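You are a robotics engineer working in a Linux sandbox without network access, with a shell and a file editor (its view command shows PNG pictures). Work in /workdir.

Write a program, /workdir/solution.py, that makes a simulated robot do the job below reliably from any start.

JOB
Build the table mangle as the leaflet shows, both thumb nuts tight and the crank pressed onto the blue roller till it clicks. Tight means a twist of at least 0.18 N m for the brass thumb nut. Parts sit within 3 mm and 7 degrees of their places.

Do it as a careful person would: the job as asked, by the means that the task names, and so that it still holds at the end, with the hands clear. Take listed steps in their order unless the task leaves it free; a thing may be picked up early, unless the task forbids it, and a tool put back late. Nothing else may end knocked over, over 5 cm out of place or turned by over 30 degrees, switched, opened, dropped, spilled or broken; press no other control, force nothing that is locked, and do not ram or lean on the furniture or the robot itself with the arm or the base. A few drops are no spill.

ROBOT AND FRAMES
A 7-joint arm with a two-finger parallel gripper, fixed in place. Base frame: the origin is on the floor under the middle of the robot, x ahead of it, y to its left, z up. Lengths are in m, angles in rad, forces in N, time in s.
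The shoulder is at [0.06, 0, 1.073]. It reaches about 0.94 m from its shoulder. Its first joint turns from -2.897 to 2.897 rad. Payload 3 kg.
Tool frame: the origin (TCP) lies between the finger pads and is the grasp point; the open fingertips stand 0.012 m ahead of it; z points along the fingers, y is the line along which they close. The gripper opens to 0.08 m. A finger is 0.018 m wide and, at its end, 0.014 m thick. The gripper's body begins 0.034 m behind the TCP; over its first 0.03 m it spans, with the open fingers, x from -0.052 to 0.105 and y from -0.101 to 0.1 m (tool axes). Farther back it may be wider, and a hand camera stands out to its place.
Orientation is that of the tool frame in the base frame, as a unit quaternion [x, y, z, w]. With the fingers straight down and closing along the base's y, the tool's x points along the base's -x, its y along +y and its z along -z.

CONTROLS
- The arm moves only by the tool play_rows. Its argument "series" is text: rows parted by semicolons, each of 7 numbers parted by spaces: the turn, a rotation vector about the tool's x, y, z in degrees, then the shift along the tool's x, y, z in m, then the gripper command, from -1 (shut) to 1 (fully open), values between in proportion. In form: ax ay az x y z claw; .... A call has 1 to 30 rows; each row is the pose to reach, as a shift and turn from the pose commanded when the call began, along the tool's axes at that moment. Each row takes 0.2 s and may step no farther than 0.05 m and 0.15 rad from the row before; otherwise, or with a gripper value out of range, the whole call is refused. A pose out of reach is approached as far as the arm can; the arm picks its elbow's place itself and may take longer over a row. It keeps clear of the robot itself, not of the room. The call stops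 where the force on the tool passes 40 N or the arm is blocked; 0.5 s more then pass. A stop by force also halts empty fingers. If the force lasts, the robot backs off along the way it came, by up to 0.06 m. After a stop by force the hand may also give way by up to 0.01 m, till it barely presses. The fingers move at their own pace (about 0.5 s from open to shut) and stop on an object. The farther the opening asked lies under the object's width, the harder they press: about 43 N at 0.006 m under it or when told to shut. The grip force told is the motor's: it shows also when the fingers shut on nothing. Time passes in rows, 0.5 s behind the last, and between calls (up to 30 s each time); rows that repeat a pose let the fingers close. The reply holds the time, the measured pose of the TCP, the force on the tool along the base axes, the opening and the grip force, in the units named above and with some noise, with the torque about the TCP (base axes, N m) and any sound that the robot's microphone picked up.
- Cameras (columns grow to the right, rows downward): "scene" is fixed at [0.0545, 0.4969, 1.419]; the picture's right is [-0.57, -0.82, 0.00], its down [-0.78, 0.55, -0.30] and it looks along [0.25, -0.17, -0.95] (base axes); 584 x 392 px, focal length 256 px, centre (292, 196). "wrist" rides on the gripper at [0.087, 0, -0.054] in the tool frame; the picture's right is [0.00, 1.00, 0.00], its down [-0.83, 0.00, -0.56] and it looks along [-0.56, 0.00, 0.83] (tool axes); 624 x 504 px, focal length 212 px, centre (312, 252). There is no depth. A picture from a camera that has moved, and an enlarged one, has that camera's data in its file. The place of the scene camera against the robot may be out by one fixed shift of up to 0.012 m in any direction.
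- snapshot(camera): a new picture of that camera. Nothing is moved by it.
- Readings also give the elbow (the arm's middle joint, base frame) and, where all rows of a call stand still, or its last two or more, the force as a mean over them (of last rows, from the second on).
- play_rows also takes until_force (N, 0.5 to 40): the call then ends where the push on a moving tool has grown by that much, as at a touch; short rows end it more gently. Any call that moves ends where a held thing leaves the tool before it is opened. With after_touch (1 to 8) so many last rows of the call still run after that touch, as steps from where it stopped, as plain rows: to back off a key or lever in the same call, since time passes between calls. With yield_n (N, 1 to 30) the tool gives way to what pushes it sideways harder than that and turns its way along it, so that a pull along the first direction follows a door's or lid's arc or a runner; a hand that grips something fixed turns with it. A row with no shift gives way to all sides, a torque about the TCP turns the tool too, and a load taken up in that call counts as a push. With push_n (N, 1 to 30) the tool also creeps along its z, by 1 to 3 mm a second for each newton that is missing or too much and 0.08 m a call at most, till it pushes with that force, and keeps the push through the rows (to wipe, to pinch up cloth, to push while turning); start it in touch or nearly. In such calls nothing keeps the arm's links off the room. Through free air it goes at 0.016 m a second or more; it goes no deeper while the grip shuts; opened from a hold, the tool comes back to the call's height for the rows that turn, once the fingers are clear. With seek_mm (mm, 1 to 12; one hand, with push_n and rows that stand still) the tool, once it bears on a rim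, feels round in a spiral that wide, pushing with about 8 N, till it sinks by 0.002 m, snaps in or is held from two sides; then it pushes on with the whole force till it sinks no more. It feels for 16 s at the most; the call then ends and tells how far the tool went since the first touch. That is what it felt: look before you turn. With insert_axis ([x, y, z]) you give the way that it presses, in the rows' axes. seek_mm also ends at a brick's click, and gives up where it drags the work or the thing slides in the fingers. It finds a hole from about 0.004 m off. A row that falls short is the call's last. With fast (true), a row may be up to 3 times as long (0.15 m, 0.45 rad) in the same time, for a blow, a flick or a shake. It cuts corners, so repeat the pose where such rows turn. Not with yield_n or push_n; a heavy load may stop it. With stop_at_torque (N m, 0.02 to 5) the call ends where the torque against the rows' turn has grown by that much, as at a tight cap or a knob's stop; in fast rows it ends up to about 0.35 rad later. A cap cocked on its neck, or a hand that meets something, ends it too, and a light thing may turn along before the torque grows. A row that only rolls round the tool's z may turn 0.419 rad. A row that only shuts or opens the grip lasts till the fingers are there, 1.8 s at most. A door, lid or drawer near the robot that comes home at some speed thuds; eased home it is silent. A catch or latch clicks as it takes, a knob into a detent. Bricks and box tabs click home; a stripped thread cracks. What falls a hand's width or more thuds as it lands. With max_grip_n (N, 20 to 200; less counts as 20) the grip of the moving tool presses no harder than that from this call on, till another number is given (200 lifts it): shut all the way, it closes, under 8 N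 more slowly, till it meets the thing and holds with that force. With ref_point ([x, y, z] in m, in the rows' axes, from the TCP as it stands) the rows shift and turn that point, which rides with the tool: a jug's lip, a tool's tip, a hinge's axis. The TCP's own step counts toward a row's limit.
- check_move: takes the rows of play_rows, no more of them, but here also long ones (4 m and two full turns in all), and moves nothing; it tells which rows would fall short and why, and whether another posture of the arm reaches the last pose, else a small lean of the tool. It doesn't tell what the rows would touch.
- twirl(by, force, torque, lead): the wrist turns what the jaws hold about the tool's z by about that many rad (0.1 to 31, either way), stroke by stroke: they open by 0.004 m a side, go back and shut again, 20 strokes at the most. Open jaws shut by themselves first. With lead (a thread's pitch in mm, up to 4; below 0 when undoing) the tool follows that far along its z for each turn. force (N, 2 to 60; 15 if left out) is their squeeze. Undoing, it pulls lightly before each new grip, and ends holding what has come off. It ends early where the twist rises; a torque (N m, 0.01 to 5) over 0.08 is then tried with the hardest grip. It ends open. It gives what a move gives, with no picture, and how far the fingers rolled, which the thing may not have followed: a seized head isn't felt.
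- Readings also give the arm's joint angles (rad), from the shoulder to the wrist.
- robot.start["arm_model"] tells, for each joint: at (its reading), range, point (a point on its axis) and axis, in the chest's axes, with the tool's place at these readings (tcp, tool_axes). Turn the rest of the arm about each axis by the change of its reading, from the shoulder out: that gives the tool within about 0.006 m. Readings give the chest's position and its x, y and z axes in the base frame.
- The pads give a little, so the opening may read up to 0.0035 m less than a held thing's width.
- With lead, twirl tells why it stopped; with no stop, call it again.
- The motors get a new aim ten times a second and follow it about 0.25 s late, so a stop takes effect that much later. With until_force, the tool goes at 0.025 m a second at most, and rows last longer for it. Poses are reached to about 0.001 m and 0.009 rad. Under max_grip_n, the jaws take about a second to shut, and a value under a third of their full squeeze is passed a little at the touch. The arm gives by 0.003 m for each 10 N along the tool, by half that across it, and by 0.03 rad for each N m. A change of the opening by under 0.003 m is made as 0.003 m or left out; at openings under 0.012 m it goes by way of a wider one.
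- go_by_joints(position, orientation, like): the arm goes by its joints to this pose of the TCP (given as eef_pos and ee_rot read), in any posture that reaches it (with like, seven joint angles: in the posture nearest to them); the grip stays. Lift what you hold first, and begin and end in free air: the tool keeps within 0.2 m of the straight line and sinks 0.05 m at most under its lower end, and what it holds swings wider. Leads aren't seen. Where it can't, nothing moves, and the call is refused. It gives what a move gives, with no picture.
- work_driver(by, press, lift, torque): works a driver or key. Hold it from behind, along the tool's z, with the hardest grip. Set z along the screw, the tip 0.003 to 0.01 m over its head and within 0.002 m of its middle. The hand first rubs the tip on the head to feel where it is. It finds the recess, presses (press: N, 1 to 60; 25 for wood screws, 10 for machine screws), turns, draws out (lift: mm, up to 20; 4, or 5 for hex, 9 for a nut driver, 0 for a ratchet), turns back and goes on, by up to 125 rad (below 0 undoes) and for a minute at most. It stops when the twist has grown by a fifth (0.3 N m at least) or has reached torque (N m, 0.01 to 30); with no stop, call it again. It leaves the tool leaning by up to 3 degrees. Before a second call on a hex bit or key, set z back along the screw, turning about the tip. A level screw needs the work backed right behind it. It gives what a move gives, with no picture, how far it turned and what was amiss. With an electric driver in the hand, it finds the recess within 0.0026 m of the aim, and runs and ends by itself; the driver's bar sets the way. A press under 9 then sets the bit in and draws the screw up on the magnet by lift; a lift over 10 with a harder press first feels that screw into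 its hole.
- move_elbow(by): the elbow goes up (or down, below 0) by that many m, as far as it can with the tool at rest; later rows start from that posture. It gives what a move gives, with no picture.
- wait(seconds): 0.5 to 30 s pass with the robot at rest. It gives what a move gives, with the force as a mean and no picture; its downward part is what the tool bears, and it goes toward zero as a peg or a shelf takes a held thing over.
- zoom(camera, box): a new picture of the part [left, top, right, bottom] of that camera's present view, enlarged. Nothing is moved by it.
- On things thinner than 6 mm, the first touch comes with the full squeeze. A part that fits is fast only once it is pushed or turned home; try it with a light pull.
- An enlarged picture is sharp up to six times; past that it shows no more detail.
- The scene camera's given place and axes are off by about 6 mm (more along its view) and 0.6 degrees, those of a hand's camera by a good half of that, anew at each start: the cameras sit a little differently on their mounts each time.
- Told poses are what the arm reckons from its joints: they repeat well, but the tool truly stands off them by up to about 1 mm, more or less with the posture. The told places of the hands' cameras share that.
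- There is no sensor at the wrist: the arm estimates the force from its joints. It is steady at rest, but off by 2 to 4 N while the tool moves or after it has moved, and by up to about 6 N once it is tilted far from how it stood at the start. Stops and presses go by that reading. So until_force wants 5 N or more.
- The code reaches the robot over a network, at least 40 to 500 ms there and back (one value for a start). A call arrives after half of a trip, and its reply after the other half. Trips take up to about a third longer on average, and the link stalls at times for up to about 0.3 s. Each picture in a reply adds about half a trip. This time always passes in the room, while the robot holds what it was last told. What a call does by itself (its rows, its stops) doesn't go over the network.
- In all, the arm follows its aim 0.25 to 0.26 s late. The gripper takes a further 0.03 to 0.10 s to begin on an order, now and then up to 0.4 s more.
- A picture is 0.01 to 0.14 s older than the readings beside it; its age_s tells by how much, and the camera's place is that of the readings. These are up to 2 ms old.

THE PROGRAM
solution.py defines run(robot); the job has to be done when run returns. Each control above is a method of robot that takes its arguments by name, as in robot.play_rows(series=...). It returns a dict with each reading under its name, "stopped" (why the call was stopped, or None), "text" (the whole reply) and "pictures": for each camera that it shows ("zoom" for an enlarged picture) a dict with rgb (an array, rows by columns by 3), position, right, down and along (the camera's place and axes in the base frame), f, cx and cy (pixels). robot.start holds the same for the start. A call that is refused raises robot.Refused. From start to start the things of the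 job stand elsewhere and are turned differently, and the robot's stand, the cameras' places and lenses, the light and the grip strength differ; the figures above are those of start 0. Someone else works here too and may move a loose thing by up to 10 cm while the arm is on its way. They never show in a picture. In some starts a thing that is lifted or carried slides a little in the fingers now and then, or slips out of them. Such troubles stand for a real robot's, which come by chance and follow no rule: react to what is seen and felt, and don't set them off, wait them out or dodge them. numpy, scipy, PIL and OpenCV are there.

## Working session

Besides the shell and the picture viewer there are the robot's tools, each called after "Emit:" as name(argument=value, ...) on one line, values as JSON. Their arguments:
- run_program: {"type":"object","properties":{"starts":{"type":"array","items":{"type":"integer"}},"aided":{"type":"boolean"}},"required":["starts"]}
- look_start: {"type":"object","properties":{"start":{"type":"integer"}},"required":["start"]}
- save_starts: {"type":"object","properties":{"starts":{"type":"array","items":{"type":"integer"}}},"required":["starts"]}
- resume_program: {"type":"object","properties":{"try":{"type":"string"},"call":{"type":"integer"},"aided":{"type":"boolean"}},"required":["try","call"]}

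Start 0 reads:
t: 0.0
eef_pos: [0.0183, 0.3849, 1.0113]
ee_rot: [0.0, 1.0, 0.0, 0.0]
ft_force: [0.0, 0.0, 0.0]
ft_torque: [0.0, 0.0, 0.0]
grip_width: 0.0799
finger_force: 0.1
joint angles: [1.159, -0.471, 0.52, 2.655, 0.288, 0.923, 1.456]
elbow: [-0.01, -0.057, 1.3871]
chest position: [-0.0, 0.0001, 1.0733]
chest axes: [[1.0, 0.0, 0.0], [0.0, 1.0, 0.0], [0.0, 0.0, 1.0]]
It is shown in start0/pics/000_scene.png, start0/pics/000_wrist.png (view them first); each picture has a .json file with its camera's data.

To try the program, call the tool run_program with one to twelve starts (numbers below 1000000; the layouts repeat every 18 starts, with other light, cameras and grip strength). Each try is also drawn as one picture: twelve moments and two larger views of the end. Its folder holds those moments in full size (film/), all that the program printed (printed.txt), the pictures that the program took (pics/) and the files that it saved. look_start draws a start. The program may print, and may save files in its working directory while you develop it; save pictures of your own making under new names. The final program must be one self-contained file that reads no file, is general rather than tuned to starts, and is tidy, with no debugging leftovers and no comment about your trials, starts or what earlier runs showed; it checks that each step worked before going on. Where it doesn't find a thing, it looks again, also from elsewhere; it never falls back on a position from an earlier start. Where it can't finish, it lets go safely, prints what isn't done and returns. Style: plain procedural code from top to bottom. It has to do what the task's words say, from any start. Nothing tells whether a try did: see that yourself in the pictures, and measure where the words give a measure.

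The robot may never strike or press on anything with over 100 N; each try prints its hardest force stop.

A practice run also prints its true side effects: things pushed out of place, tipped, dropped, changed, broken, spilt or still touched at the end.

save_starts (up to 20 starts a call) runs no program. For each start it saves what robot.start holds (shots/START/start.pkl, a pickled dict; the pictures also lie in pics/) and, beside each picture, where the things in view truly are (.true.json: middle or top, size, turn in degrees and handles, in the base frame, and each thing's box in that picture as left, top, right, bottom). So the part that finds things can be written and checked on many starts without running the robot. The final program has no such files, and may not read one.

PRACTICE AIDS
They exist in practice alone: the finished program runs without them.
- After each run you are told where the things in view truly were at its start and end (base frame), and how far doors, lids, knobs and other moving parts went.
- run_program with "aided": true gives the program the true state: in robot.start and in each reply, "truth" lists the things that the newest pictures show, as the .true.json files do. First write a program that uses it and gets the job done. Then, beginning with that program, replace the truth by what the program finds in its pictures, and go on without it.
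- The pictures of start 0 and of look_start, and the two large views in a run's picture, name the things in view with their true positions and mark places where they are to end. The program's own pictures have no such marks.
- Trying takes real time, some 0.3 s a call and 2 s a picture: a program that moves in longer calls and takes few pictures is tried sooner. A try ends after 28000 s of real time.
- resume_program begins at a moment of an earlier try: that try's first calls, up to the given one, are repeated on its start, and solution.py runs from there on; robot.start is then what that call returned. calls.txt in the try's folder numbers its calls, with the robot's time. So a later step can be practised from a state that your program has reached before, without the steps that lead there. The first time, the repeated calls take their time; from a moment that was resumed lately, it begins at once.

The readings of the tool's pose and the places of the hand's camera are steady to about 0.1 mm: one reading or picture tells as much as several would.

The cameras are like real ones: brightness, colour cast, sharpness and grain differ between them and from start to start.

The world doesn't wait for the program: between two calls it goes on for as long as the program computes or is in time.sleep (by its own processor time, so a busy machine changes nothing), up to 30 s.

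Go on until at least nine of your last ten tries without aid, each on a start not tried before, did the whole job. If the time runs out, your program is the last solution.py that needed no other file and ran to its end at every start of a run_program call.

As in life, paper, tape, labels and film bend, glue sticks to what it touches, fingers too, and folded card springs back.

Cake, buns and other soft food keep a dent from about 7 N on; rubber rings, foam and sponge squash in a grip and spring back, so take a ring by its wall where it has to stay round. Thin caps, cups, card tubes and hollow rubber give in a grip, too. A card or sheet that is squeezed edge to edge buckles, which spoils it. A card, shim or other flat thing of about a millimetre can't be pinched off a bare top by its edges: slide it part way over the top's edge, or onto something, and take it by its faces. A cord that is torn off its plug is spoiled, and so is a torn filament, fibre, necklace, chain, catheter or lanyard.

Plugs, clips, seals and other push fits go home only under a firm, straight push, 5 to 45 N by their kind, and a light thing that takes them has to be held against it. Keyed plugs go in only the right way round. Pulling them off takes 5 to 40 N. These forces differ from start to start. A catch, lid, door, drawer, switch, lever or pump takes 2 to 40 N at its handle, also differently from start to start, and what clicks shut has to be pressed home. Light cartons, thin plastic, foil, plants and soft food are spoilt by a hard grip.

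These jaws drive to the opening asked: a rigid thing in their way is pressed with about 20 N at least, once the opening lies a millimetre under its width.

```bash
cd /workdir; ls -laR . | head -50; cat start0/pics/*.json; nproc; free -g; python3 -c "import cv2, scipy, numpy; print(cv2.__version__, scipy.__version__, numpy.__version__)"; python3 --version
```

```text
.:
total 16
drwxr-xr-x  4 agent agent 4096 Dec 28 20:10 .
drwxr-xr-x 22 root  root  4096 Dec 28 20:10 ..
drwxr-xr-x  2 agent agent 4096 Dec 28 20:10 pics
drwxr-xr-x  3 agent agent 4096 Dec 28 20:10 start0

./pics:
total 8
drwxr-xr-x 2 agent agent 4096 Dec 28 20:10 .
drwxr-xr-x 4 agent agent 4096 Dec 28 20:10 ..

./start0:
total 12
drwxr-xr-x 3 agent agent 4096 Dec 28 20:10 .
drwxr-xr-x 4 agent agent 4096 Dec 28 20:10 ..
drwxr-xr-x 2 agent agent 4096 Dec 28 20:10 pics

./start0/pics:
total 880
drwxr-xr-x 2 agent agent   4096 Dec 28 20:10 .
drwxr-xr-x 3 agent agent   4096 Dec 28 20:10 ..
-rw-r--r-- 1 agent agent    198 Jan  1  1970 000_scene.json
-rw-r--r-- 1 agent agent 411643 Jan  1  1970 000_scene.png
-rw-r--r-- 1 agent agent    196 Jan  1  1970 000_wrist.json
-rw-r--r-- 1 agent agent 470003 Jan  1  1970 000_wrist.png
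{"position": [0.0545, 0.4969, 1.419], "right": [-0.5748, -0.8183, 0.0], "down": [-0.7796, 0.5477, -0.3038], "along": [0.2486, -0.1746, -0.9527], "f": 255.6, "cx": 292.0, "cy": 196.0, "age_s": 0.093}{"position": [-0.0677, 0.3849, 1.0653], "right": [0.0008, 1.0, -0.0021], "down": [0.8278, 0.0005, 0.5609], "along": [0.5609, -0.0022, -0.8278], "f": 211.8, "cx": 312.0, "cy": 252.0, "age_s": 0.02}2
               total        used        free      shared  buff/cache   available
Mem:               3           0           3           0           0           3
Swap:              0           0           0
4.12.0 1.16.1 2.3.5
Python 3.13.15
```

View /workdir/start0/pics/000_scene.png

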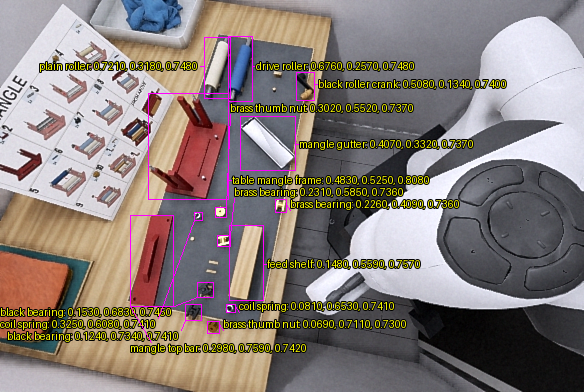

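View /workdir/start0/pics/000_wrist.png

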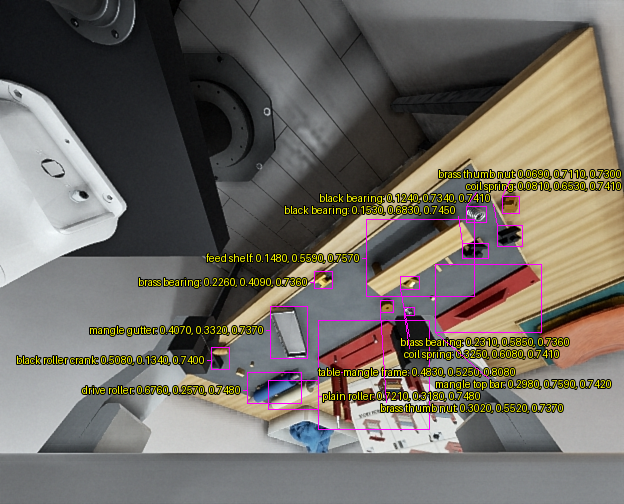

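Emit:
save_starts(starts=[0,1,2,3,4,5,6,7,8,9,10,11,12,13,14,15,16,17])

```text
shots/0: start.pkl, pics/000_scene.true.json, pics/000_wrist.true.json
shots/1: start.pkl, pics/000_scene.true.json, pics/000_wrist.true.json
shots/2: start.pkl, pics/000_scene.true.json, pics/000_wrist.true.json
shots/3: start.pkl, pics/000_scene.true.json, pics/000_wrist.true.json
shots/4: start.pkl, pics/000_scene.true.json, pics/000_wrist.true.json
shots/5: start.pkl, pics/000_scene.true.json, pics/000_wrist.true.json
shots/6: start.pkl, pics/000_scene.true.json, pics/000_wrist.true.json
shots/7: start.pkl, pics/000_scene.true.json, pics/000_wrist.true.json
shots/8: start.pkl, pics/000_scene.true.json, pics/000_wrist.true.json
shots/9: start.pkl, pics/000_scene.true.json, pics/000_wrist.true.json
shots/10: start.pkl, pics/000_scene.true.json, pics/000_wrist.true.json
shots/11: start.pkl, pics/000_scene.true.json, pics/000_wrist.true.json
shots/12: start.pkl, pics/000_scene.true.json, pics/000_wrist.true.json
shots/13: start.pkl, pics/000_scene.true.json, pics/000_wrist.true.json
shots/14: start.pkl, pics/000_scene.true.json, pics/000_wrist.true.json
shots/15: start.pkl, pics/000_scene.true.json, pics/000_wrist.true.json
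shots/16: start.pkl, pics/000_scene.true.json, pics/000_wrist.true.json
shots/17: start.pkl, pics/000_scene.true.json, pics/000_wrist.true.json
```

Emit:
look_start(start=1)

```text
t: 0.0
eef_pos: [0.4044, 0.3866, 0.9945]
ee_rot: [-0.001, 1.0, 0.0, 0.0]
ft_force: [0.0, 0.0, 0.0]
ft_torque: [0.0, 0.0, 0.0]
grip_width: 0.08
finger_force: 0.1
joint angles: [0.834, 0.007, 0.009, 2.272, 0.0, 0.862, 0.843]
elbow: [0.116, 0.0631, 1.3879]
chest position: [0.0001, 0.0, 1.0731]
chest axes: [[1.0, 0.0, 0.0], [0.0, 1.0, 0.0], [0.0, 0.0, 1.0]]
pictures: runs/002_start1/pics/000_scene.png, runs/002_start1/pics/000_wrist.png
```

```bash
cd /workdir; ls -R shots/0 runs; cat shots/0/pics/000_scene.true.json; echo; python3 -c "
import pickle
d=pickle.load(open('shots/0/start.pkl','rb'))
for k,v in d.items():
    if k=='pictures':
        for c,p in v.items():
            print(c,{a:(b if a!='rgb' else b.shape) for a,b in p.items()})
    else: print(k,repr(v))
"
```

```text
runs:
002_start1

runs/002_start1:
pics

runs/002_start1/pics:
000_scene.json
000_scene.png
000_wrist.json
000_wrist.png

shots/0:
pics
start.pkl

shots/0/pics:
000_scene.json
000_scene.png
000_scene.true.json
000_wrist.json
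000_wrist.png
000_wrist.true.json
{"time_s": 0.0, "things": [{"name": "table mangle frame", "centre": [0.483, 0.525, 0.808], "size": [0.236, 0.118, 0.158], "yaw": -45.0, "tilt": 0, "foot_top_z": [0.729, 0.887], "box": [148, 93, 228, 199]}, {"name": "mangle gutter", "centre": [0.407, 0.332, 0.737], "size": [0.184, 0.056, 0.016], "yaw": -172.0, "tilt": 0, "foot_top_z": [0.729, 0.745], "box": [240, 116, 295, 170]}, {"name": "plain roller", "centre": [0.721, 0.318, 0.748], "size": [0.038, 0.038, 0.232], "yaw": -133.0, "tilt": 90, "foot_top_z": [0.729, 0.767], "box": [204, 37, 230, 98]}, {"name": "drive roller", "centre": [0.676, 0.257, 0.748], "size": [0.038, 0.038, 0.255], "yaw": -137.0, "tilt": 90, "foot_top_z": [0.729, 0.767], "box": [228, 36, 252, 101]}, {"name": "brass bearing", "centre": [0.231, 0.585, 0.736], "size": [0.023, 0.028, 0.014], "yaw": 159.0, "tilt": 0, "foot_top_z": [0.729, 0.743], "box": [217, 235, 230, 246]}, {"name": "black bearing", "centre": [0.153, 0.683, 0.745], "size": [0.023, 0.028, 0.024], "yaw": 179.0, "tilt": 0, "foot_top_z": [0.733, 0.757], "box": [197, 282, 213, 297]}, {"name": "coil spring", "centre": [0.325, 0.608, 0.741], "size": [0.018, 0.018, 0.024], "yaw": -45.0, "tilt": 0, "foot_top_z": [0.729, 0.753], "box": [194, 212, 202, 220]}, {"name": "brass bearing", "centre": [0.226, 0.409, 0.736], "size": [0.023, 0.028, 0.014], "yaw": 44.0, "tilt": 0, "foot_top_z": [0.729, 0.743], "box": [275, 199, 286, 212]}, {"name": "black bearing", "centre": [0.124, 0.734, 0.741], "size": [0.023, 0.028, 0.024], "yaw": 31.0, "tilt": 0, "foot_top_z": [0.729, 0.753], "box": [185, 304, 201, 320]}, {"name": "coil spring", "centre": [0.081, 0.653, 0.741], "size": [0.018, 0.018, 0.024], "yaw": 24.0, "tilt": 0, "foot_top_z": [0.729, 0.753], "box": [226, 304, 235,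 312]}, {"name": "mangle top bar", "centre": [0.298, 0.759, 0.742], "size": [0.224, 0.058, 0.026], "yaw": -39.0, "tilt": 0, "foot_top_z": [0.729, 0.755], "box": [130, 215, 173, 306]}, {"name": "feed shelf", "centre": [0.148, 0.559, 0.757], "size": [0.17, 0.044, 0.056], "yaw": -45.0, "tilt": 0, "foot_top_z": [0.729, 0.785], "box": [229, 225, 263, 300]}, {"name": "brass thumb nut", "centre": [0.069, 0.711, 0.73], "size": [0.026, 0.026, 0.016], "yaw": 50.0, "tilt": 42, "foot_top_z": [0.713, 0.748], "box": [207, 321, 219, 333]}, {"name": "brass thumb nut", "centre": [0.302, 0.552, 0.737], "size": [0.026, 0.026, 0.016], "yaw": -6.0, "tilt": 0, "foot_top_z": [0.729, 0.745], "box": [215, 207, 226, 217]}, {"name": "black roller crank", "centre": [0.508, 0.134, 0.74], "size": [0.078, 0.022, 0.064], "yaw": -172.0, "tilt": 87, "foot_top_z": [0.724, 0.756], "box": [296, 72, 314, 100]}]}
stopped None
text 't: 0.0\neef_pos: [0.0183, 0.3849, 1.0113]\nee_rot: [0.0, 1.0, 0.0, 0.0]\nft_force: [0.0, 0.0, 0.0]\nft_torque: [0.0, 0.0, 0.0]\ngrip_width: 0.0799\nfinger_force: 0.1\njoint angles: [1.159, -0.471, 0.52, 2.655, 0.288, 0.923, 1.456]\nelbow: [-0.01, -0.057, 1.3871]\nchest position: [-0.0, 0.0001, 1.0733]\nchest axes: [[1.0, 0.0, 0.0], [0.0, 1.0, 0.0], [0.0, 0.0, 1.0]]'
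t 0.0
eef_pos [0.0183, 0.3849, 1.0113]
ee_rot [0.0, 1.0, 0.0, 0.0]
ft_force [0.0, 0.0, 0.0]
ft_torque [0.0, 0.0, 0.0]
grip_width 0.0799
finger_force 0.1
joint angles [1.159, -0.471, 0.52, 2.655, 0.288, 0.923, 1.456]
elbow [-0.01, -0.057, 1.3871]
chest position [-0.0, 0.0001, 1.0733]
chest axes [[1.0, 0.0, 0.0], [0.0, 1.0, 0.0], [0.0, 0.0, 1.0]]
scene {'position': array([0.0545, 0.4969, 1.419 ]), 'right': array([-0.5748, -0.8183,  0.    ]), 'down': array([-0.7796,  0.5477, -0.3038]), 'along': array([ 0.2486, -0.1746, -0.9527]), 'f': 255.6, 'cx': 292.0, 'cy': 196.0, 'age_s': 0.093, 'rgb': (392, 584, 3)}
wrist {'position': array([-0.0677,  0.3849,  1.0653]), 'right': array([ 8.0e-04,  1.0e+00, -2.1e-03]), 'down': array([8.278e-01, 5.000e-04, 5.609e-01]), 'along': array([ 0.5609, -0.0022, -0.8278]), 'f': 211.8, 'cx': 312.0, 'cy': 252.0, 'age_s': 0.02, 'rgb': (504, 624, 3)}
arm_model {'at': [1.15872, -0.47159, 0.52081, 2.65482, 0.28763, 0.92415, 1.45526], 'range': [[-2.86234, 2.86234], [-1.72788, 1.72788], [-2.86234, 2.86234], [0.10472, 3.03687], [-2.86234, 2.86234], [-0.57596, 3.12414], [-3.64774, 2.07694]], 'point': [[0.06, 0.0, 0.0], [0.06, 0.0, 0.0], [0.0025, -0.1315, 0.2815], [-0.0096, -0.0567, 0.314], [0.0082, 0.2977, 0.1455], [0.0082, 0.2977, 0.1455], [0.0183, 0.385, 0.0385]], 'axis': [[0.0, 0.0, 1.0], [-0.9163, 0.4004, 0.0], [-0.1819, -0.4163, 0.8909], [-0.9723, -0.0588, -0.226], [0.0923, 0.7923, -0.6031], [-0.9933, 0.1159, 0.0003], [-0.0004, -0.0006, -1.0]], 'slides': [False, False, False, False, False, False, False], 'tcp': [0.0183, 0.3849, -0.0615], 'tool_axes': [[-1.0, 0.0006, 0.0004], [0.0006, 1.0, -0.0006], [-0.0004, -0.0006, -1.0]]}
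```

View /workdir/runs/002_start1/pics/000_scene.png

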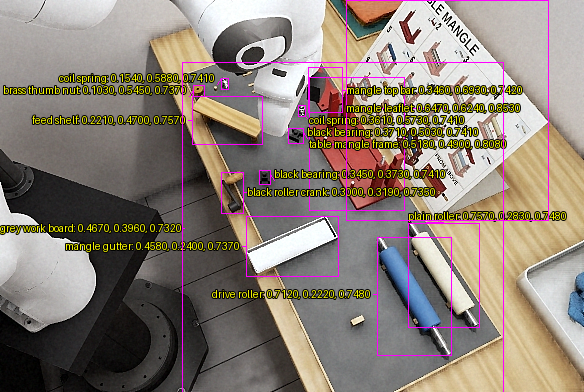

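View /workdir/runs/002_start1/pics/000_wrist.png

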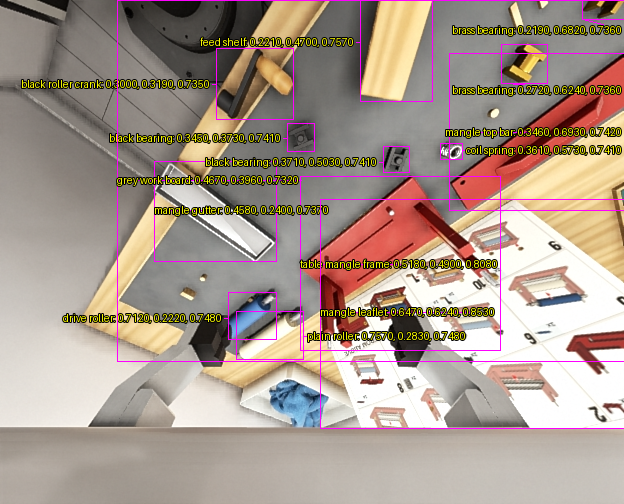

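```bash
cd /workdir; mkdir -p dev; cat > dev/mont.py <<'E'
import pickle, json, numpy as np, cv2
for cam in ['scene']:
  for part in range(2):
    ims=[]
    for s in range(part*9,part*9+9):
        d=pickle.load(open(f'shots/{s}/start.pkl','rb'))
        im=d['pictures'][cam]['rgb'].copy()
        cv2.putText(im,str(s),(5,25),0,1,(255,255,0),2)
        ims.append(im)
    M=np.vstack([np.hstack(ims[i*3:i*3+3]) for i in range(3)])
    cv2.imwrite(f'dev/m_{cam}{part}.png',M[:,:,::-1])
for s in range(18):
    d=pickle.load(open(f'shots/{s}/start.pkl','rb'))
    p=d['pictures']['scene']
    print('==',s,d['eef_pos'],p['position'],p['along'],p['f'],d['pictures']['wrist']['f'])
    T={}
    for cam in ['scene','wrist']:
        for t in json.load(open(f'shots/{s}/pics/000_{cam}.true.json'))['things']:
            T[(t['name'],tuple(t['centre']))]=t
    for k in sorted(T):
        t=T[k]
        if s<3 or 'frame' in t['name'] or 'board' in t['name'] or 'leaflet' in t['name']:print('  ',t['name'],t['centre'],t['size'],t['yaw'],t['tilt'],t['foot_top_z'],{a:b for a,b in t.items() if a not in ('name','centre','size','yaw','tilt','foot_top_z','box')})
E
python3 dev/mont.py
```

```text
== 0 [0.0183, 0.3849, 1.0113] [0.0545 0.4969 1.419 ] [ 0.2486 -0.1746 -0.9527] 255.6 211.8
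   black bearing [0.124, 0.734, 0.741] [0.023, 0.028, 0.024] 31.0 0 [0.729, 0.753] {}
   black bearing [0.153, 0.683, 0.745] [0.023, 0.028, 0.024] 179.0 0 [0.733, 0.757] {}
   black roller crank [0.508, 0.134, 0.74] [0.078, 0.022, 0.064] -172.0 87 [0.724, 0.756] {}
   brass bearing [0.226, 0.409, 0.736] [0.023, 0.028, 0.014] 44.0 0 [0.729, 0.743] {}
   brass bearing [0.231, 0.585, 0.736] [0.023, 0.028, 0.014] 159.0 0 [0.729, 0.743] {}
   brass thumb nut [0.069, 0.711, 0.73] [0.026, 0.026, 0.016] 50.0 42 [0.713, 0.748] {}
   brass thumb nut [0.302, 0.552, 0.737] [0.026, 0.026, 0.016] -6.0 0 [0.729, 0.745] {}
   coil spring [0.081, 0.653, 0.741] [0.018, 0.018, 0.024] 24.0 0 [0.729, 0.753] {}
   coil spring [0.325, 0.608, 0.741] [0.018, 0.018, 0.024] -45.0 0 [0.729, 0.753] {}
   drive roller [0.676, 0.257, 0.748] [0.038, 0.038, 0.255] -137.0 90 [0.729, 0.767] {}
   feed shelf [0.148, 0.559, 0.757] [0.17, 0.044, 0.056] -45.0 0 [0.729, 0.785] {}
   mangle gutter [0.407, 0.332, 0.737] [0.184, 0.056, 0.016] -172.0 0 [0.729, 0.745] {}
   mangle top bar [0.298, 0.759, 0.742] [0.224, 0.058, 0.026] -39.0 0 [0.729, 0.755] {}
   plain roller [0.721, 0.318, 0.748] [0.038, 0.038, 0.232] -133.0 90 [0.729, 0.767] {}
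   table mangle frame [0.483, 0.525, 0.808] [0.236, 0.118, 0.158] -45.0 0 [0.729, 0.887] {}
== 1 [0.4044, 0.3866, 0.9945] [ 0.5952 -0.141   1.6757] [-0.1697  0.4631 -0.8699] 495.6 211.8
   black bearing [0.345, 0.373, 0.741] [0.023, 0.028, 0.024] 20.0 0 [0.729, 0.753] {}
   black bearing [0.371, 0.503, 0.741] [0.023, 0.028, 0.024] 81.0 0 [0.729, 0.753] {}
   black roller crank [0.3, 0.319, 0.735] [0.078, 0.022, 0.064] 143.0 89 [0.719, 0.751] {}
   brass bearing [0.219, 0.682, 0.736] [0.023, 0.028, 0.014] -105.0 0 [0.729, 0.743] {}
   brass bearing [0.272, 0.624, 0.736] [0.023, 0.028, 0.014] -20.0 0 [0.729, 0.743] {}
   brass thumb nut [0.103, 0.545, 0.737] [0.026, 0.026, 0.016] -159.0 0 [0.729, 0.745] {}
   coil spring [0.154, 0.588, 0.741] [0.018, 0.018, 0.024] 74.0 0 [0.729, 0.753] {}
   coil spring [0.361, 0.573, 0.741] [0.018, 0.018, 0.024] -45.0 0 [0.729, 0.753] {}
   drive roller [0.712, 0.222, 0.748] [0.038, 0.038, 0.255] -136.0 90 [0.729, 0.767] {}
   feed shelf [0.221, 0.47, 0.757] [0.17, 0.044, 0.056] 172.0 0 [0.729, 0.785] {}
   grey work board [0.467, 0.396, 0.732] [0.88, 0.34, 0.025] -45.0 0 [0.72, 0.745] {}
   mangle gutter [0.458, 0.24, 0.737] [0.184, 0.056, 0.016] 46.0 0 [0.729, 0.745] {}
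   mangle leaflet [0.647, 0.624, 0.853] [0.42, 0.193, 0.265] -46.0 0 [0.72, 0.985] {}
   mangle top bar [0.346, 0.693, 0.742] [0.224, 0.058, 0.026] -45.0 0 [0.729, 0.755] {}
   plain roller [0.757, 0.283, 0.748] [0.038, 0.038, 0.232] -133.0 90 [0.729, 0.767] {}
   table mangle frame [0.518, 0.49, 0.808] [0.236, 0.118, 0.158] -45.0 0 [0.729, 0.887] {}
== 2 [0.3953, 0.1166, 1.0704] [0.135  0.3058 2.0721] [ 0.2446 -0.2175 -0.9449] 538.5 211.8
   black bearing [0.325, 0.349, 0.736] [0.023, 0.028, 0.024] 176.0 25 [0.72, 0.752] {}
   black bearing [0.462, 0.423, 0.741] [0.023, 0.028, 0.024] 167.0 0 [0.729, 0.753] {}
   black roller crank [0.49, -0.093, 0.739] [0.078, 0.022, 0.064] 7.0 89 [0.726, 0.753] {}
   brass bearing [0.363, 0.004, 0.736] [0.023, 0.028, 0.014] 67.0 0 [0.729, 0.743] {}
   brass bearing [0.466, 0.297, 0.736] [0.023, 0.028, 0.014] 45.0 0 [0.729, 0.743] {}
   brass thumb nut [0.327, 0.304, 0.73] [0.026, 0.026, 0.016] 99.0 42 [0.713, 0.748] {}
   brass thumb nut [0.545, 0.427, 0.737] [0.026, 0.026, 0.016] -25.0 0 [0.729, 0.745] {}
   coil spring [0.468, 0.242, 0.741] [0.018, 0.018, 0.024] 78.0 0 [0.729, 0.753] {}
   coil spring [0.56, 0.2, 0.741] [0.018, 0.018, 0.024] -90.0 0 [0.729, 0.753] {}
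   drive roller [0.56, -0.296, 0.748] [0.038, 0.038, 0.255] 178.0 90 [0.729, 0.767] {}
   feed shelf [0.4, 0.29, 0.757] [0.17, 0.044, 0.056] -90.0 0 [0.729, 0.785] {}
   grey work board [0.51, 0.0, 0.732] [0.88, 0.34, 0.025] -90.0 0 [0.72, 0.745] {}
   mangle gutter [0.453, 0.087, 0.737] [0.184, 0.056, 0.016] 82.0 0 [0.729, 0.745] {}
   mangle top bar [0.635, 0.295, 0.742] [0.224, 0.058, 0.026] -90.0 0 [0.729, 0.755] {}
   plain roller [0.635, -0.285, 0.748] [0.038, 0.038, 0.232] -178.0 90 [0.729, 0.767] {}
   table mangle frame [0.613, 0.03, 0.808] [0.236, 0.118, 0.158] -90.0 0 [0.729, 0.887] {}
== 3 [0.4791, 0.212, 1.0501] [0.196  0.3626 1.8054] [ 0.179   0.0789 -0.9807] 431.8 211.8
   grey work board [0.44, 0.42, 0.732] [0.88, 0.34, 0.025] -44.0 0 [0.72, 0.745] {}
   table mangle frame [0.491, 0.515, 0.808] [0.236, 0.118, 0.158] -44.0 0 [0.729, 0.887] {}
== 4 [0.4329, 0.232, 1.032] [0.0526 0.2996 1.8182] [ 0.1136  0.1529 -0.9817] 438.5 211.8
   grey work board [0.29, 0.431, 0.732] [0.88, 0.34, 0.025] -45.0 0 [0.72, 0.745] {}
   table mangle frame [0.342, 0.525, 0.808] [0.236, 0.118, 0.158] -45.0 0 [0.729, 0.887] {}
== 5 [0.4721, 0.1164, 1.0074] [0.2621 0.2744 1.8091] [ 0.1112  0.1965 -0.9742] 492.3 211.8
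   grey work board [0.439, 0.423, 0.732] [0.88, 0.34, 0.025] -45.0 0 [0.72, 0.745] {}
   table mangle frame [0.491, 0.517, 0.808] [0.236, 0.118, 0.158] -45.0 0 [0.729, 0.887] {}
== 6 [0.3354, 0.4483, 1.0492] [-0.0552  0.3167  2.1265] [ 0.2494  0.1312 -0.9595] 538.5 211.8
   grey work board [0.361, 0.502, 0.732] [0.88, 0.34, 0.025] -45.0 0 [0.72, 0.745] {}
   table mangle frame [0.412, 0.596, 0.808] [0.236, 0.118, 0.158] -45.0 0 [0.729, 0.887] {}
== 7 [0.3604, -0.2472, 0.9977] [0.3368 0.0271 1.8776] [ 0.1998  0.0344 -0.9792] 506.0 211.8
   grey work board [0.559, -0.029, 0.732] [0.88, 0.34, 0.025] -91.0 0 [0.72, 0.745] {}
   table mangle frame [0.663, -0.001, 0.808] [0.236, 0.118, 0.158] -91.0 0 [0.729, 0.887] {}
== 8 [0.3184, 0.3815, 1.0146] [0.095  0.3991 1.7646] [ 0.2965 -0.029  -0.9546] 406.8 211.8
   grey work board [0.431, 0.361, 0.732] [0.88, 0.34, 0.025] -45.0 0 [0.72, 0.745] {}
   table mangle frame [0.483, 0.455, 0.808] [0.236, 0.118, 0.158] -45.0 0 [0.729, 0.887] {}
== 9 [0.2171, 0.5052, 0.9977] [0.3271 0.0193 1.755 ] [ 0.1338  0.3285 -0.935 ] 531.0 211.8
   grey work board [0.471, 0.318, 0.732] [0.88, 0.34, 0.025] -44.0 0 [0.72, 0.745] {}
   table mangle frame [0.521, 0.412, 0.808] [0.236, 0.118, 0.158] -44.0 0 [0.729, 0.887] {}
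== 10 [0.1286, 0.3647, 0.9997] [-0.1334  0.4021  1.6058] [ 0.5385  0.0018 -0.8426] 399.8 211.8
   grey work board [0.437, 0.427, 0.732] [0.88, 0.34, 0.025] -46.0 0 [0.72, 0.745] {}
   table mangle frame [0.49, 0.52, 0.808] [0.236, 0.118, 0.158] -46.0 0 [0.729, 0.887] {}
== 11 [0.5336, 0.0468, 1.0365] [ 0.1584 -0.1637  1.8476] [ 0.172  -0.2074 -0.963 ] 538.5 211.8
   table mangle frame [0.411, -0.459, 0.808] [0.236, 0.118, 0.158] -135.0 0 [0.729, 0.887] {}
== 12 [0.4393, 0.2058, 1.0499] [0.1486 0.3788 1.776 ] [ 0.2677  0.0826 -0.96  ] 480.8 211.8
   grey work board [0.467, 0.396, 0.732] [0.88, 0.34, 0.025] -45.0 0 [0.72, 0.745] {}
   table mangle frame [0.518, 0.49, 0.808] [0.236, 0.118, 0.158] -45.0 0 [0.729, 0.887] {}
== 13 [0.4078, 0.3015, 1.067] [0.0484 0.5438 1.7719] [ 0.2885 -0.0022 -0.9575] 399.3 211.8
   grey work board [0.396, 0.467, 0.732] [0.88, 0.34, 0.025] -45.0 0 [0.72, 0.745] {}
   table mangle frame [0.448, 0.561, 0.808] [0.236, 0.118, 0.158] -45.0 0 [0.729, 0.887] {}
== 14 [0.4123, 0.2549, 0.9874] [-0.084   0.4812  1.775 ] [ 0.259   0.0147 -0.9658] 360.5 211.8
   grey work board [0.323, 0.388, 0.732] [0.88, 0.34, 0.025] -44.0 0 [0.72, 0.745] {}
   mangle leaflet [0.554, 0.642, 0.853] [0.42, 0.193, 0.265] -49.0 0 [0.72, 0.985] {}
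   table mangle frame [0.373, 0.483, 0.808] [0.236, 0.118, 0.158] -44.0 0 [0.729, 0.887] {}
== 15 [0.4548, 0.1585, 1.0012] [0.0706 0.3674 1.8072] [ 0.3041  0.1105 -0.9462] 458.0 211.8
   grey work board [0.431, 0.431, 0.732] [0.88, 0.34, 0.025] -45.0 0 [0.72, 0.745] {}
   table mangle frame [0.483, 0.525, 0.808] [0.236, 0.118, 0.158] -45.0 0 [0.729, 0.887] {}
== 16 [0.4049, 0.005, 1.0704] [0.4273 0.0188 1.7802] [ 0.0359  0.2828 -0.9585] 436.4 211.8
   table mangle frame [0.518, 0.419, 0.808] [0.236, 0.118, 0.158] -45.0 0 [0.729, 0.887] {}
== 17 [0.156, -0.363, 1.0099] [ 0.3051 -0.1905  1.8218] [ 0.1093 -0.1469 -0.9831] 486.6 211.8
   grey work board [0.378, -0.404, 0.732] [0.88, 0.34, 0.025] -135.0 0 [0.72, 0.745] {}
   table mangle frame [0.472, -0.456, 0.808] [0.236, 0.118, 0.158] -135.0 0 [0.729, 0.887] {}
```

View /workdir/dev/m_scene0.png

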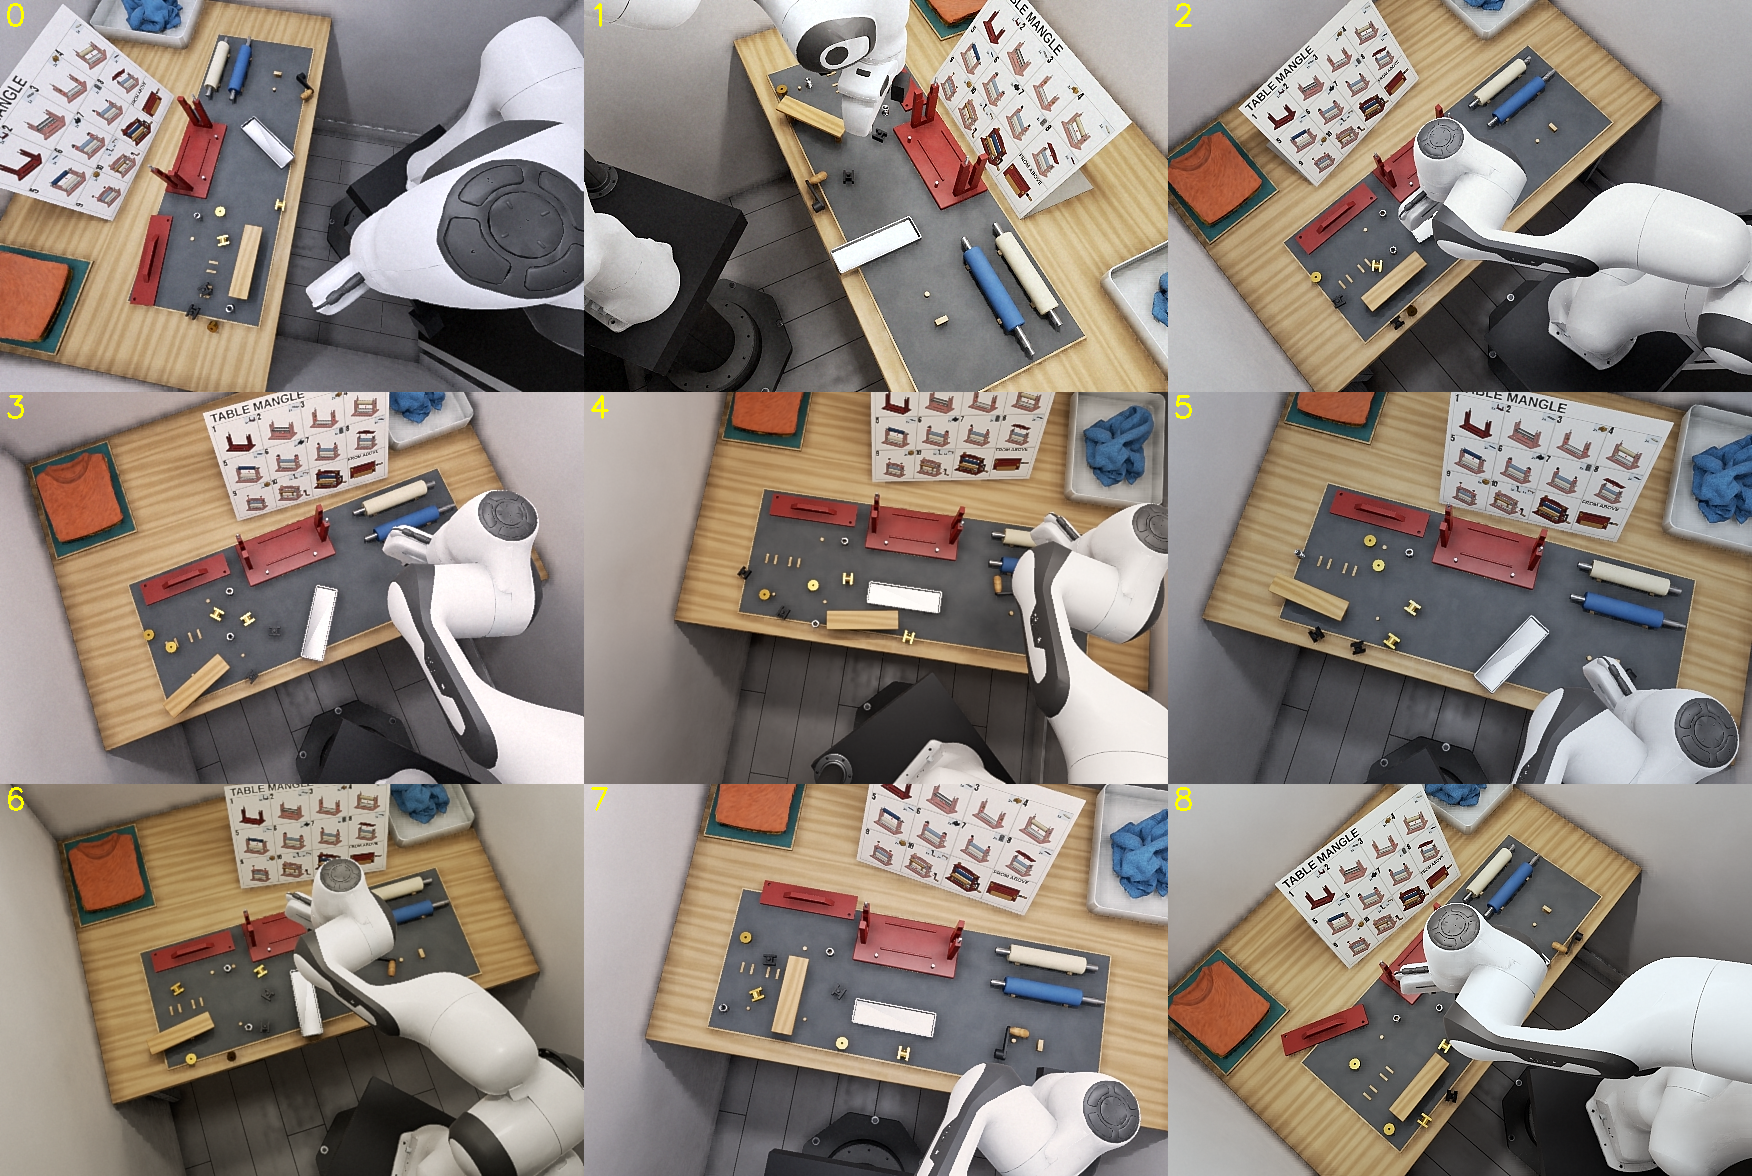

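View /workdir/dev/m_scene1.png

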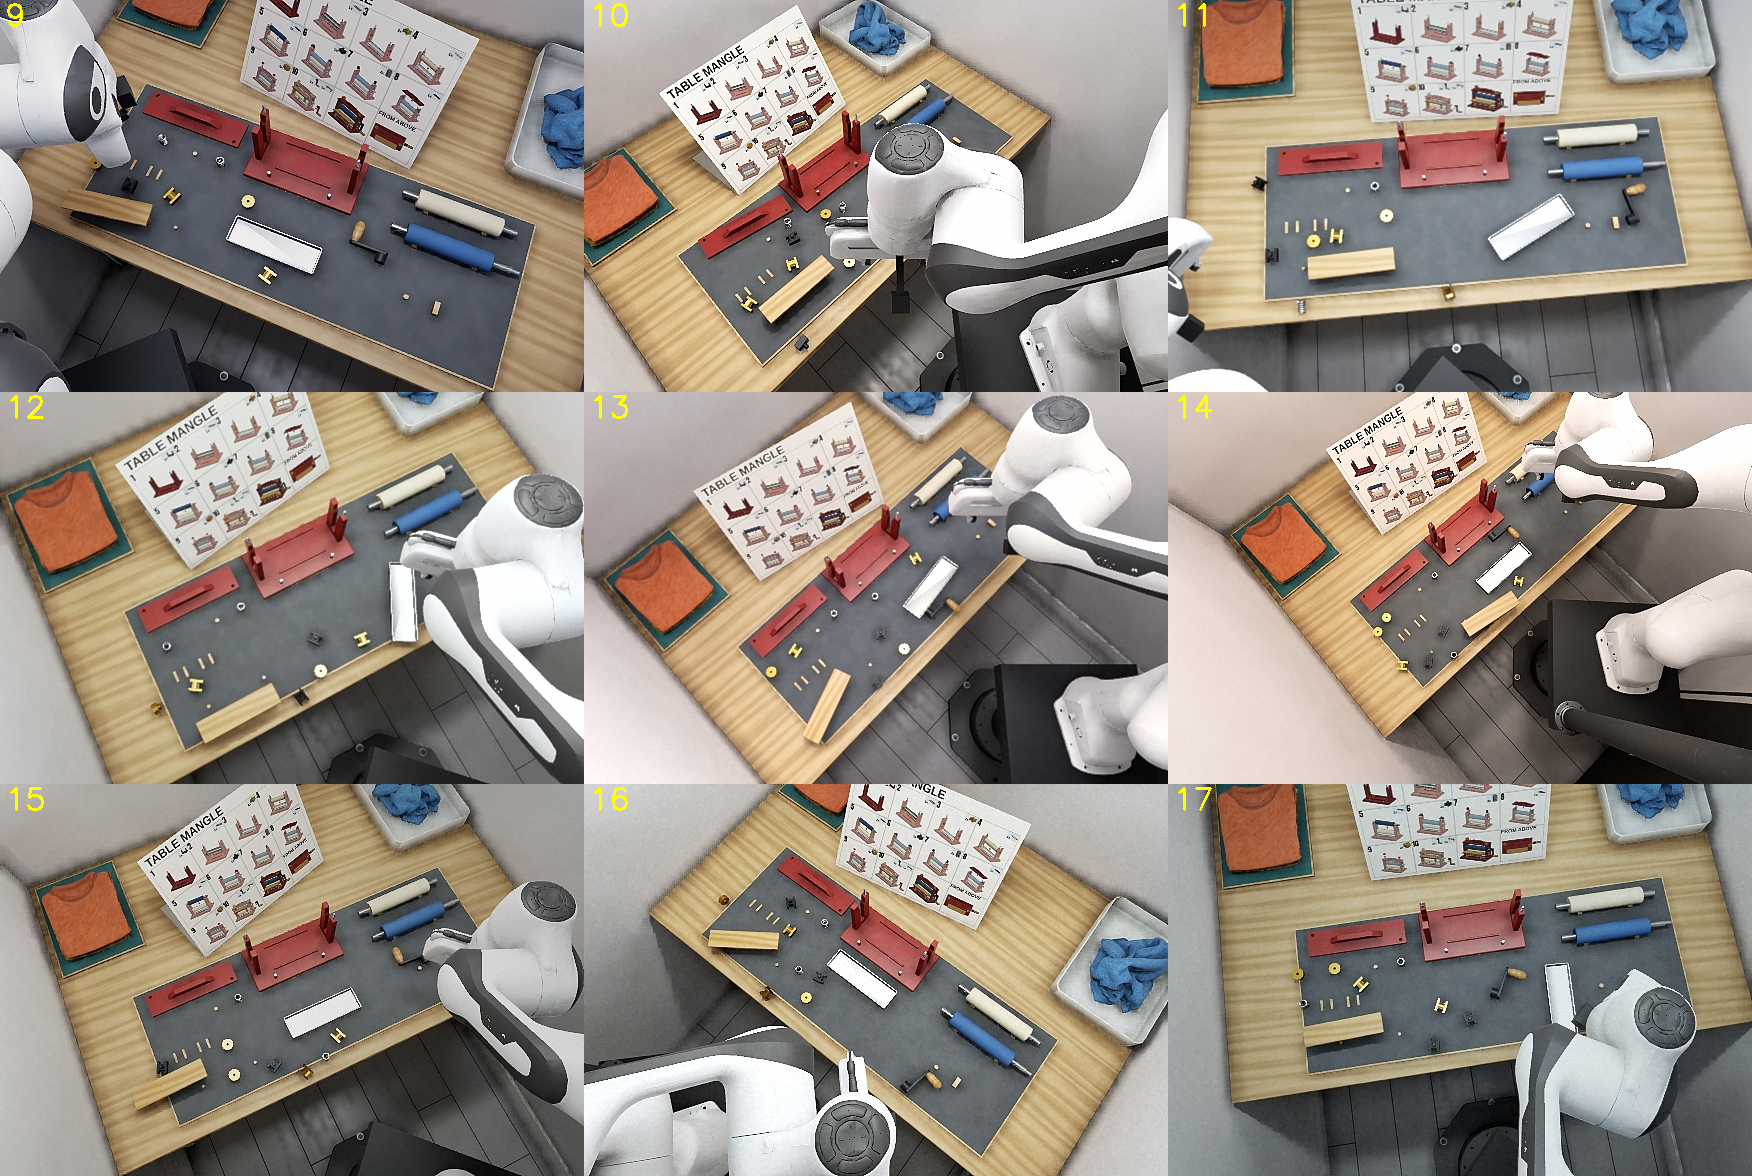

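```bash
cd /workdir; cat > dev/lib0.py <<'E'
import numpy as np, cv2, pickle, json
from scipy.spatial.transform import Rotation as Rot
CAM_P=np.array([0.087,0,-0.054])
S={}
def pose(r): return np.array(r['eef_pos']), Rot.from_quat(r['ee_rot']).as_matrix()
def down(yaw):
    "tool down, tool x along heading yaw"
    x=np.array([np.cos(yaw),np.sin(yaw),0]); z=np.array([0,0,-1.]); return np.column_stack([x,np.cross(z,x),z])
def move(robot,p,R,g=1,step=0.045,ang=0.13,hold=0,**kw):
    p0,R0=S['cmd']
    rv=Rot.from_matrix(R0.T@R).as_rotvec(); d=R0.T@(np.array(p)-p0)
    n=max(1,int(np.ceil(max(np.linalg.norm(d)/step,np.linalg.norm(rv)/ang))))
    if n+hold>30:
        move(robot,(p0+p)/2,R0@Rot.from_rotvec(rv/2).as_matrix(),g,step,ang); return move(robot,p,R,g,step,ang,hold,**kw)
    rows=[]
    for i in list(range(1,n+1))+[n]*hold:
        rows.append(' '.join('%.5f'%v for v in list(np.degrees(rv*i/n))+list(d*i/n)+[g]))
    r=robot.play_rows(series=';'.join(rows),**kw)
    S['cmd']=(np.array(p,float),R); S['r']=r
    pm,Rm=pose(r)
    print('move',np.round(p,4),'err',np.round((pm-p)*1000,1),np.round(np.degrees(Rot.from_matrix(Rm@R.T).as_rotvec()),2),r['stopped'],r['ft_force'],r['grip_width'],r['t'])
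    return r
def keep(name,pic):
    cv2.imwrite(name+'.png',pic['rgb'][:,:,::-1])
    json.dump({k:(v.tolist() if hasattr(v,'tolist') else v) for k,v in pic.items() if k!='rgb'},open(name+'.json','w'))
E
cat dev/lib0.py > solution.py; cat >> solution.py <<'E'
def run(robot):
    S['cmd']=pose(robot.start)
    for t in robot.start['truth']: print(t)
    R=down(0)
    r=move(robot,np.array([0.5,-0.1,1.15]),down(np.pi))
    print(r['text']); print(r.keys(), r['pictures'].keys())
    r=robot.snapshot(camera='wrist'); print(r['text'])
    r=robot.zoom(camera='scene',box=[270,0,510,140]); print(r['text'], {k:(v if k!='rgb' else v.shape) for k,v in r['pictures']['zoom'].items()})
    R=down(np.pi)@Rot.from_euler('y',-25,degrees=True).as_matrix()
    r=move(robot,np.array([0.68,0.0,1.05]),R)
    r=robot.snapshot(camera='wrist'); print(r['text'])
    for box in ([112,50,312,250],[312,50,512,250],[112,230,312,430],[312,230,512,430]):
        r=robot.zoom(camera='wrist',box=box); print(r['text'], {k:(v if k!='rgb' else v.shape) for k,v in r['pictures']['zoom'].items()})
E
```

```text
(no output)
```

Emit:
run_program(starts=[7], aided=true)

```text
start 7: the program ran to its end; ended at 6 s after 9 calls; force stops 0; side effects: none; picture: runs/003_start7/film.png
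truly, at the start (base frame, m): table mangle frame middle [0.663, -0.001, 0.808], turned -91.0 degrees; mangle gutter middle [0.49, 0.002, 0.737], turned -91.0 degrees; plain roller middle [0.68, -0.316, 0.748], turned -179.0 degrees; drive roller middle [0.605, -0.326, 0.748], turned 177.0 degrees; brass bearing middle [0.489, 0.314, 0.736], turned -149.0 degrees; black bearing middle [0.573, 0.304, 0.741], turned -174.0 degrees; coil spring middle [0.613, 0.17, 0.741], turned -91.0 degrees; brass bearing middle [0.416, -0.032, 0.736], turned 89.0 degrees; black bearing middle [0.527, 0.134, 0.741], turned 66.0 degrees; coil spring middle [0.446, 0.379, 0.741], turned -155.0 degrees; mangle top bar middle [0.731, 0.244, 0.742], turned -91.0 degrees; feed shelf middle [0.496, 0.232, 0.757], turned 179.0 degrees; brass thumb nut middle [0.614, 0.367, 0.737], turned 87.0 degrees; brass thumb nut middle [0.415, 0.105, 0.737], turned -57.0 degrees; black roller crank middle [0.477, -0.264, 0.739], turned -3.0 degrees; grey work board middle [0.559, -0.029, 0.732], turned -91.0 degrees
truly, at the end (base frame, m): table mangle frame middle [0.663, -0.001, 0.808], turned -91.0 degrees; mangle gutter middle [0.49, 0.002, 0.737], turned -91.0 degrees; plain roller middle [0.68, -0.316, 0.748], turned -179.0 degrees; drive roller middle [0.605, -0.326, 0.748], turned 177.0 degrees; brass bearing middle [0.489, 0.314, 0.736], turned -149.0 degrees; black bearing middle [0.573, 0.304, 0.741], turned -174.0 degrees; coil spring middle [0.446, 0.379, 0.741], turned -155.0 degrees; mangle top bar middle [0.731, 0.244, 0.742], turned -91.0 degrees; feed shelf middle [0.496, 0.232, 0.757], turned 179.0 degrees; brass thumb nut middle [0.614, 0.367, 0.737], turned 87.0 degrees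; black roller crank middle [0.477, -0.264, 0.739], turned -3.0 degrees; mangle leaflet middle [0.913, -0.07, 0.853], turned -100.0 degrees; grey work board middle [0.559, -0.029, 0.732], turned -91.0 degrees
0, 'foot_top_z': [0.72, 0.745]}
move [ 0.5  -0.1   1.15] err [ 0.1  0.9 -0.1] [0.   0.   0.11] None [-0.9, -1.7, -0.9] 0.08 1.9
t: 1.9
eef_pos: [0.5001, -0.0991, 1.1499]
ee_rot: [-0.001, 1.0, 0.0, 0.0]
ft_force: [-0.9, -1.7, -0.9]
ft_torque: [0.17, -0.04, -0.17]
grip_width: 0.08
finger_force: 0.1
joint angles: [-0.496, -0.351, 0.241, 2.227, 0.087, 1.258, -0.297]
elbow: [0.0398, 0.0331, 1.3971]
joints allow a turn about the tool's z of: [3.142, -3.491]
chest position: [-0.0002, -0.0001, 1.073]
chest axes: [[1.0, 0.0001, 0.0], [-0.0001, 1.0, 0.0], [0.0, 0.0, 1.0]]
dict_keys(['stopped', 'text', 't', 'eef_pos', 'ee_rot', 'ft_force', 'ft_torque', 'grip_width', 'finger_force', 'joint angles', 'elbow', "joints allow a turn about the tool's z of", 'chest position', 'chest axes', 'truth', 'pictures']) dict_keys([])
taken
2.43 times; it has an f, cx and cy of its own {'position': array([0.3368, 0.0271, 1.8776]), 'right': array([ 0.1699, -0.9855,  0.    ]), 'down': array([-0.965 , -0.1664, -0.2027]), 'along': array([ 0.1998,  0.0344, -0.9792]), 'f': 1231.2, 'cx': 53.5, 'cy': 476.9, 'age_s': 0.026, 'rgb': (392, 584, 3)}
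move [0.68 0.   1.05] err [0.  0.2 0.1] [ 0.19  0.04 -0.31] None [-1.6, -1.3, 0.6] 0.08 4.3
taken
2.52 times; it has an f, cx and cy of its own {'position': array([5.7930e-01, 7.0000e-04, 1.0619e+00]), 'right': array([0.0032, 1.    , 0.0039]), 'down': array([ 0.5108, -0.005 ,  0.8597]), 'along': array([ 8.597e-01, -7.000e-04, -5.108e-01]), 'f': 533.7, 'cx': 564.0, 'cy': 509.0, 'age_s': 0.049, 'rgb': (504, 624, 3)}
2.52 times; it has an f, cx and cy of its own {'position': array([5.7930e-01, 6.0000e-04, 1.0619e+00]), 'right': array([0.0031, 1.    , 0.0039]), 'down': array([ 0.5106, -0.005 ,  0.8598]), 'along': array([ 8.598e-01, -6.000e-04, -5.106e-01]), 'f': 533.7, 'cx': 60.0, 'cy': 509.0, 'age_s': 0.051, 'rgb': (504, 624, 3)}
2.52 times; it has an f, cx and cy of its own {'position': array([5.7930e-01, 6.0000e-04, 1.0619e+00]), 'right': array([0.003 , 1.    , 0.0039]), 'down': array([ 0.5107, -0.0049,  0.8598]), 'along': array([ 8.598e-01, -6.000e-04, -5.107e-01]), 'f': 533.7, 'cx': 564.0, 'cy': 55.4, 'age_s': 0.043, 'rgb': (504, 624, 3)}
2.52 times; it has an f, cx and cy of its own {'position': array([5.7930e-01, 6.0000e-04, 1.0619e+00]), 'right': array([0.003 , 1.    , 0.0038]), 'down': array([ 0.5107, -0.0048,  0.8597]), 'along': array([ 8.597e-01, -6.000e-04, -5.107e-01]), 'f': 533.7, 'cx': 60.0, 'cy': 55.4, 'age_s': 0.039, 'rgb': (504, 624, 3)}
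```

```bash
cd /workdir; ls -R runs/003_start7; cat runs/003_start7/calls.txt; cd runs/003_start7/pics; python3 -c "
import cv2,glob,numpy as np
f=sorted(glob.glob('*zoom*.png'));print(f)
i=[cv2.imread(x) for x in f[1:]]
cv2.imwrite('/workdir/dev/t.png',np.vstack([np.hstack(i[:2]),np.hstack(i[2:])]))"
```

```text
runs/003_start7:
calls.txt
film
film.png
pics
printed.txt
solution.py

runs/003_start7/film:
00_0s.png
01_0s.png
02_0s.png
03_5s.png
04_5s.png
05_5s.png
06_5s.png
07_5s.png
08_5s.png
09_6s.png
10_6s.png
11_6s.png

runs/003_start7/pics:
000_scene.json
000_scene.png
000_wrist.json
000_wrist.png
002_wrist.json
002_wrist.png
003_zoom.json
003_zoom.png
005_wrist.json
005_wrist.png
006_zoom.json
006_zoom.png
007_zoom.json
007_zoom.png
009_zoom.json
009_zoom.png
010_zoom.json
010_zoom.png
1 1.9 s play_rows
2 2.1 s snapshot
3 2.4 s zoom
4 4.3 s play_rows
5 4.5 s snapshot
6 4.7 s zoom
7 5.0 s zoom
8 5.3 s zoom
9 5.5 s zoom
['003_zoom.png', '006_zoom.png', '007_zoom.png', '009_zoom.png', '010_zoom.png']
```

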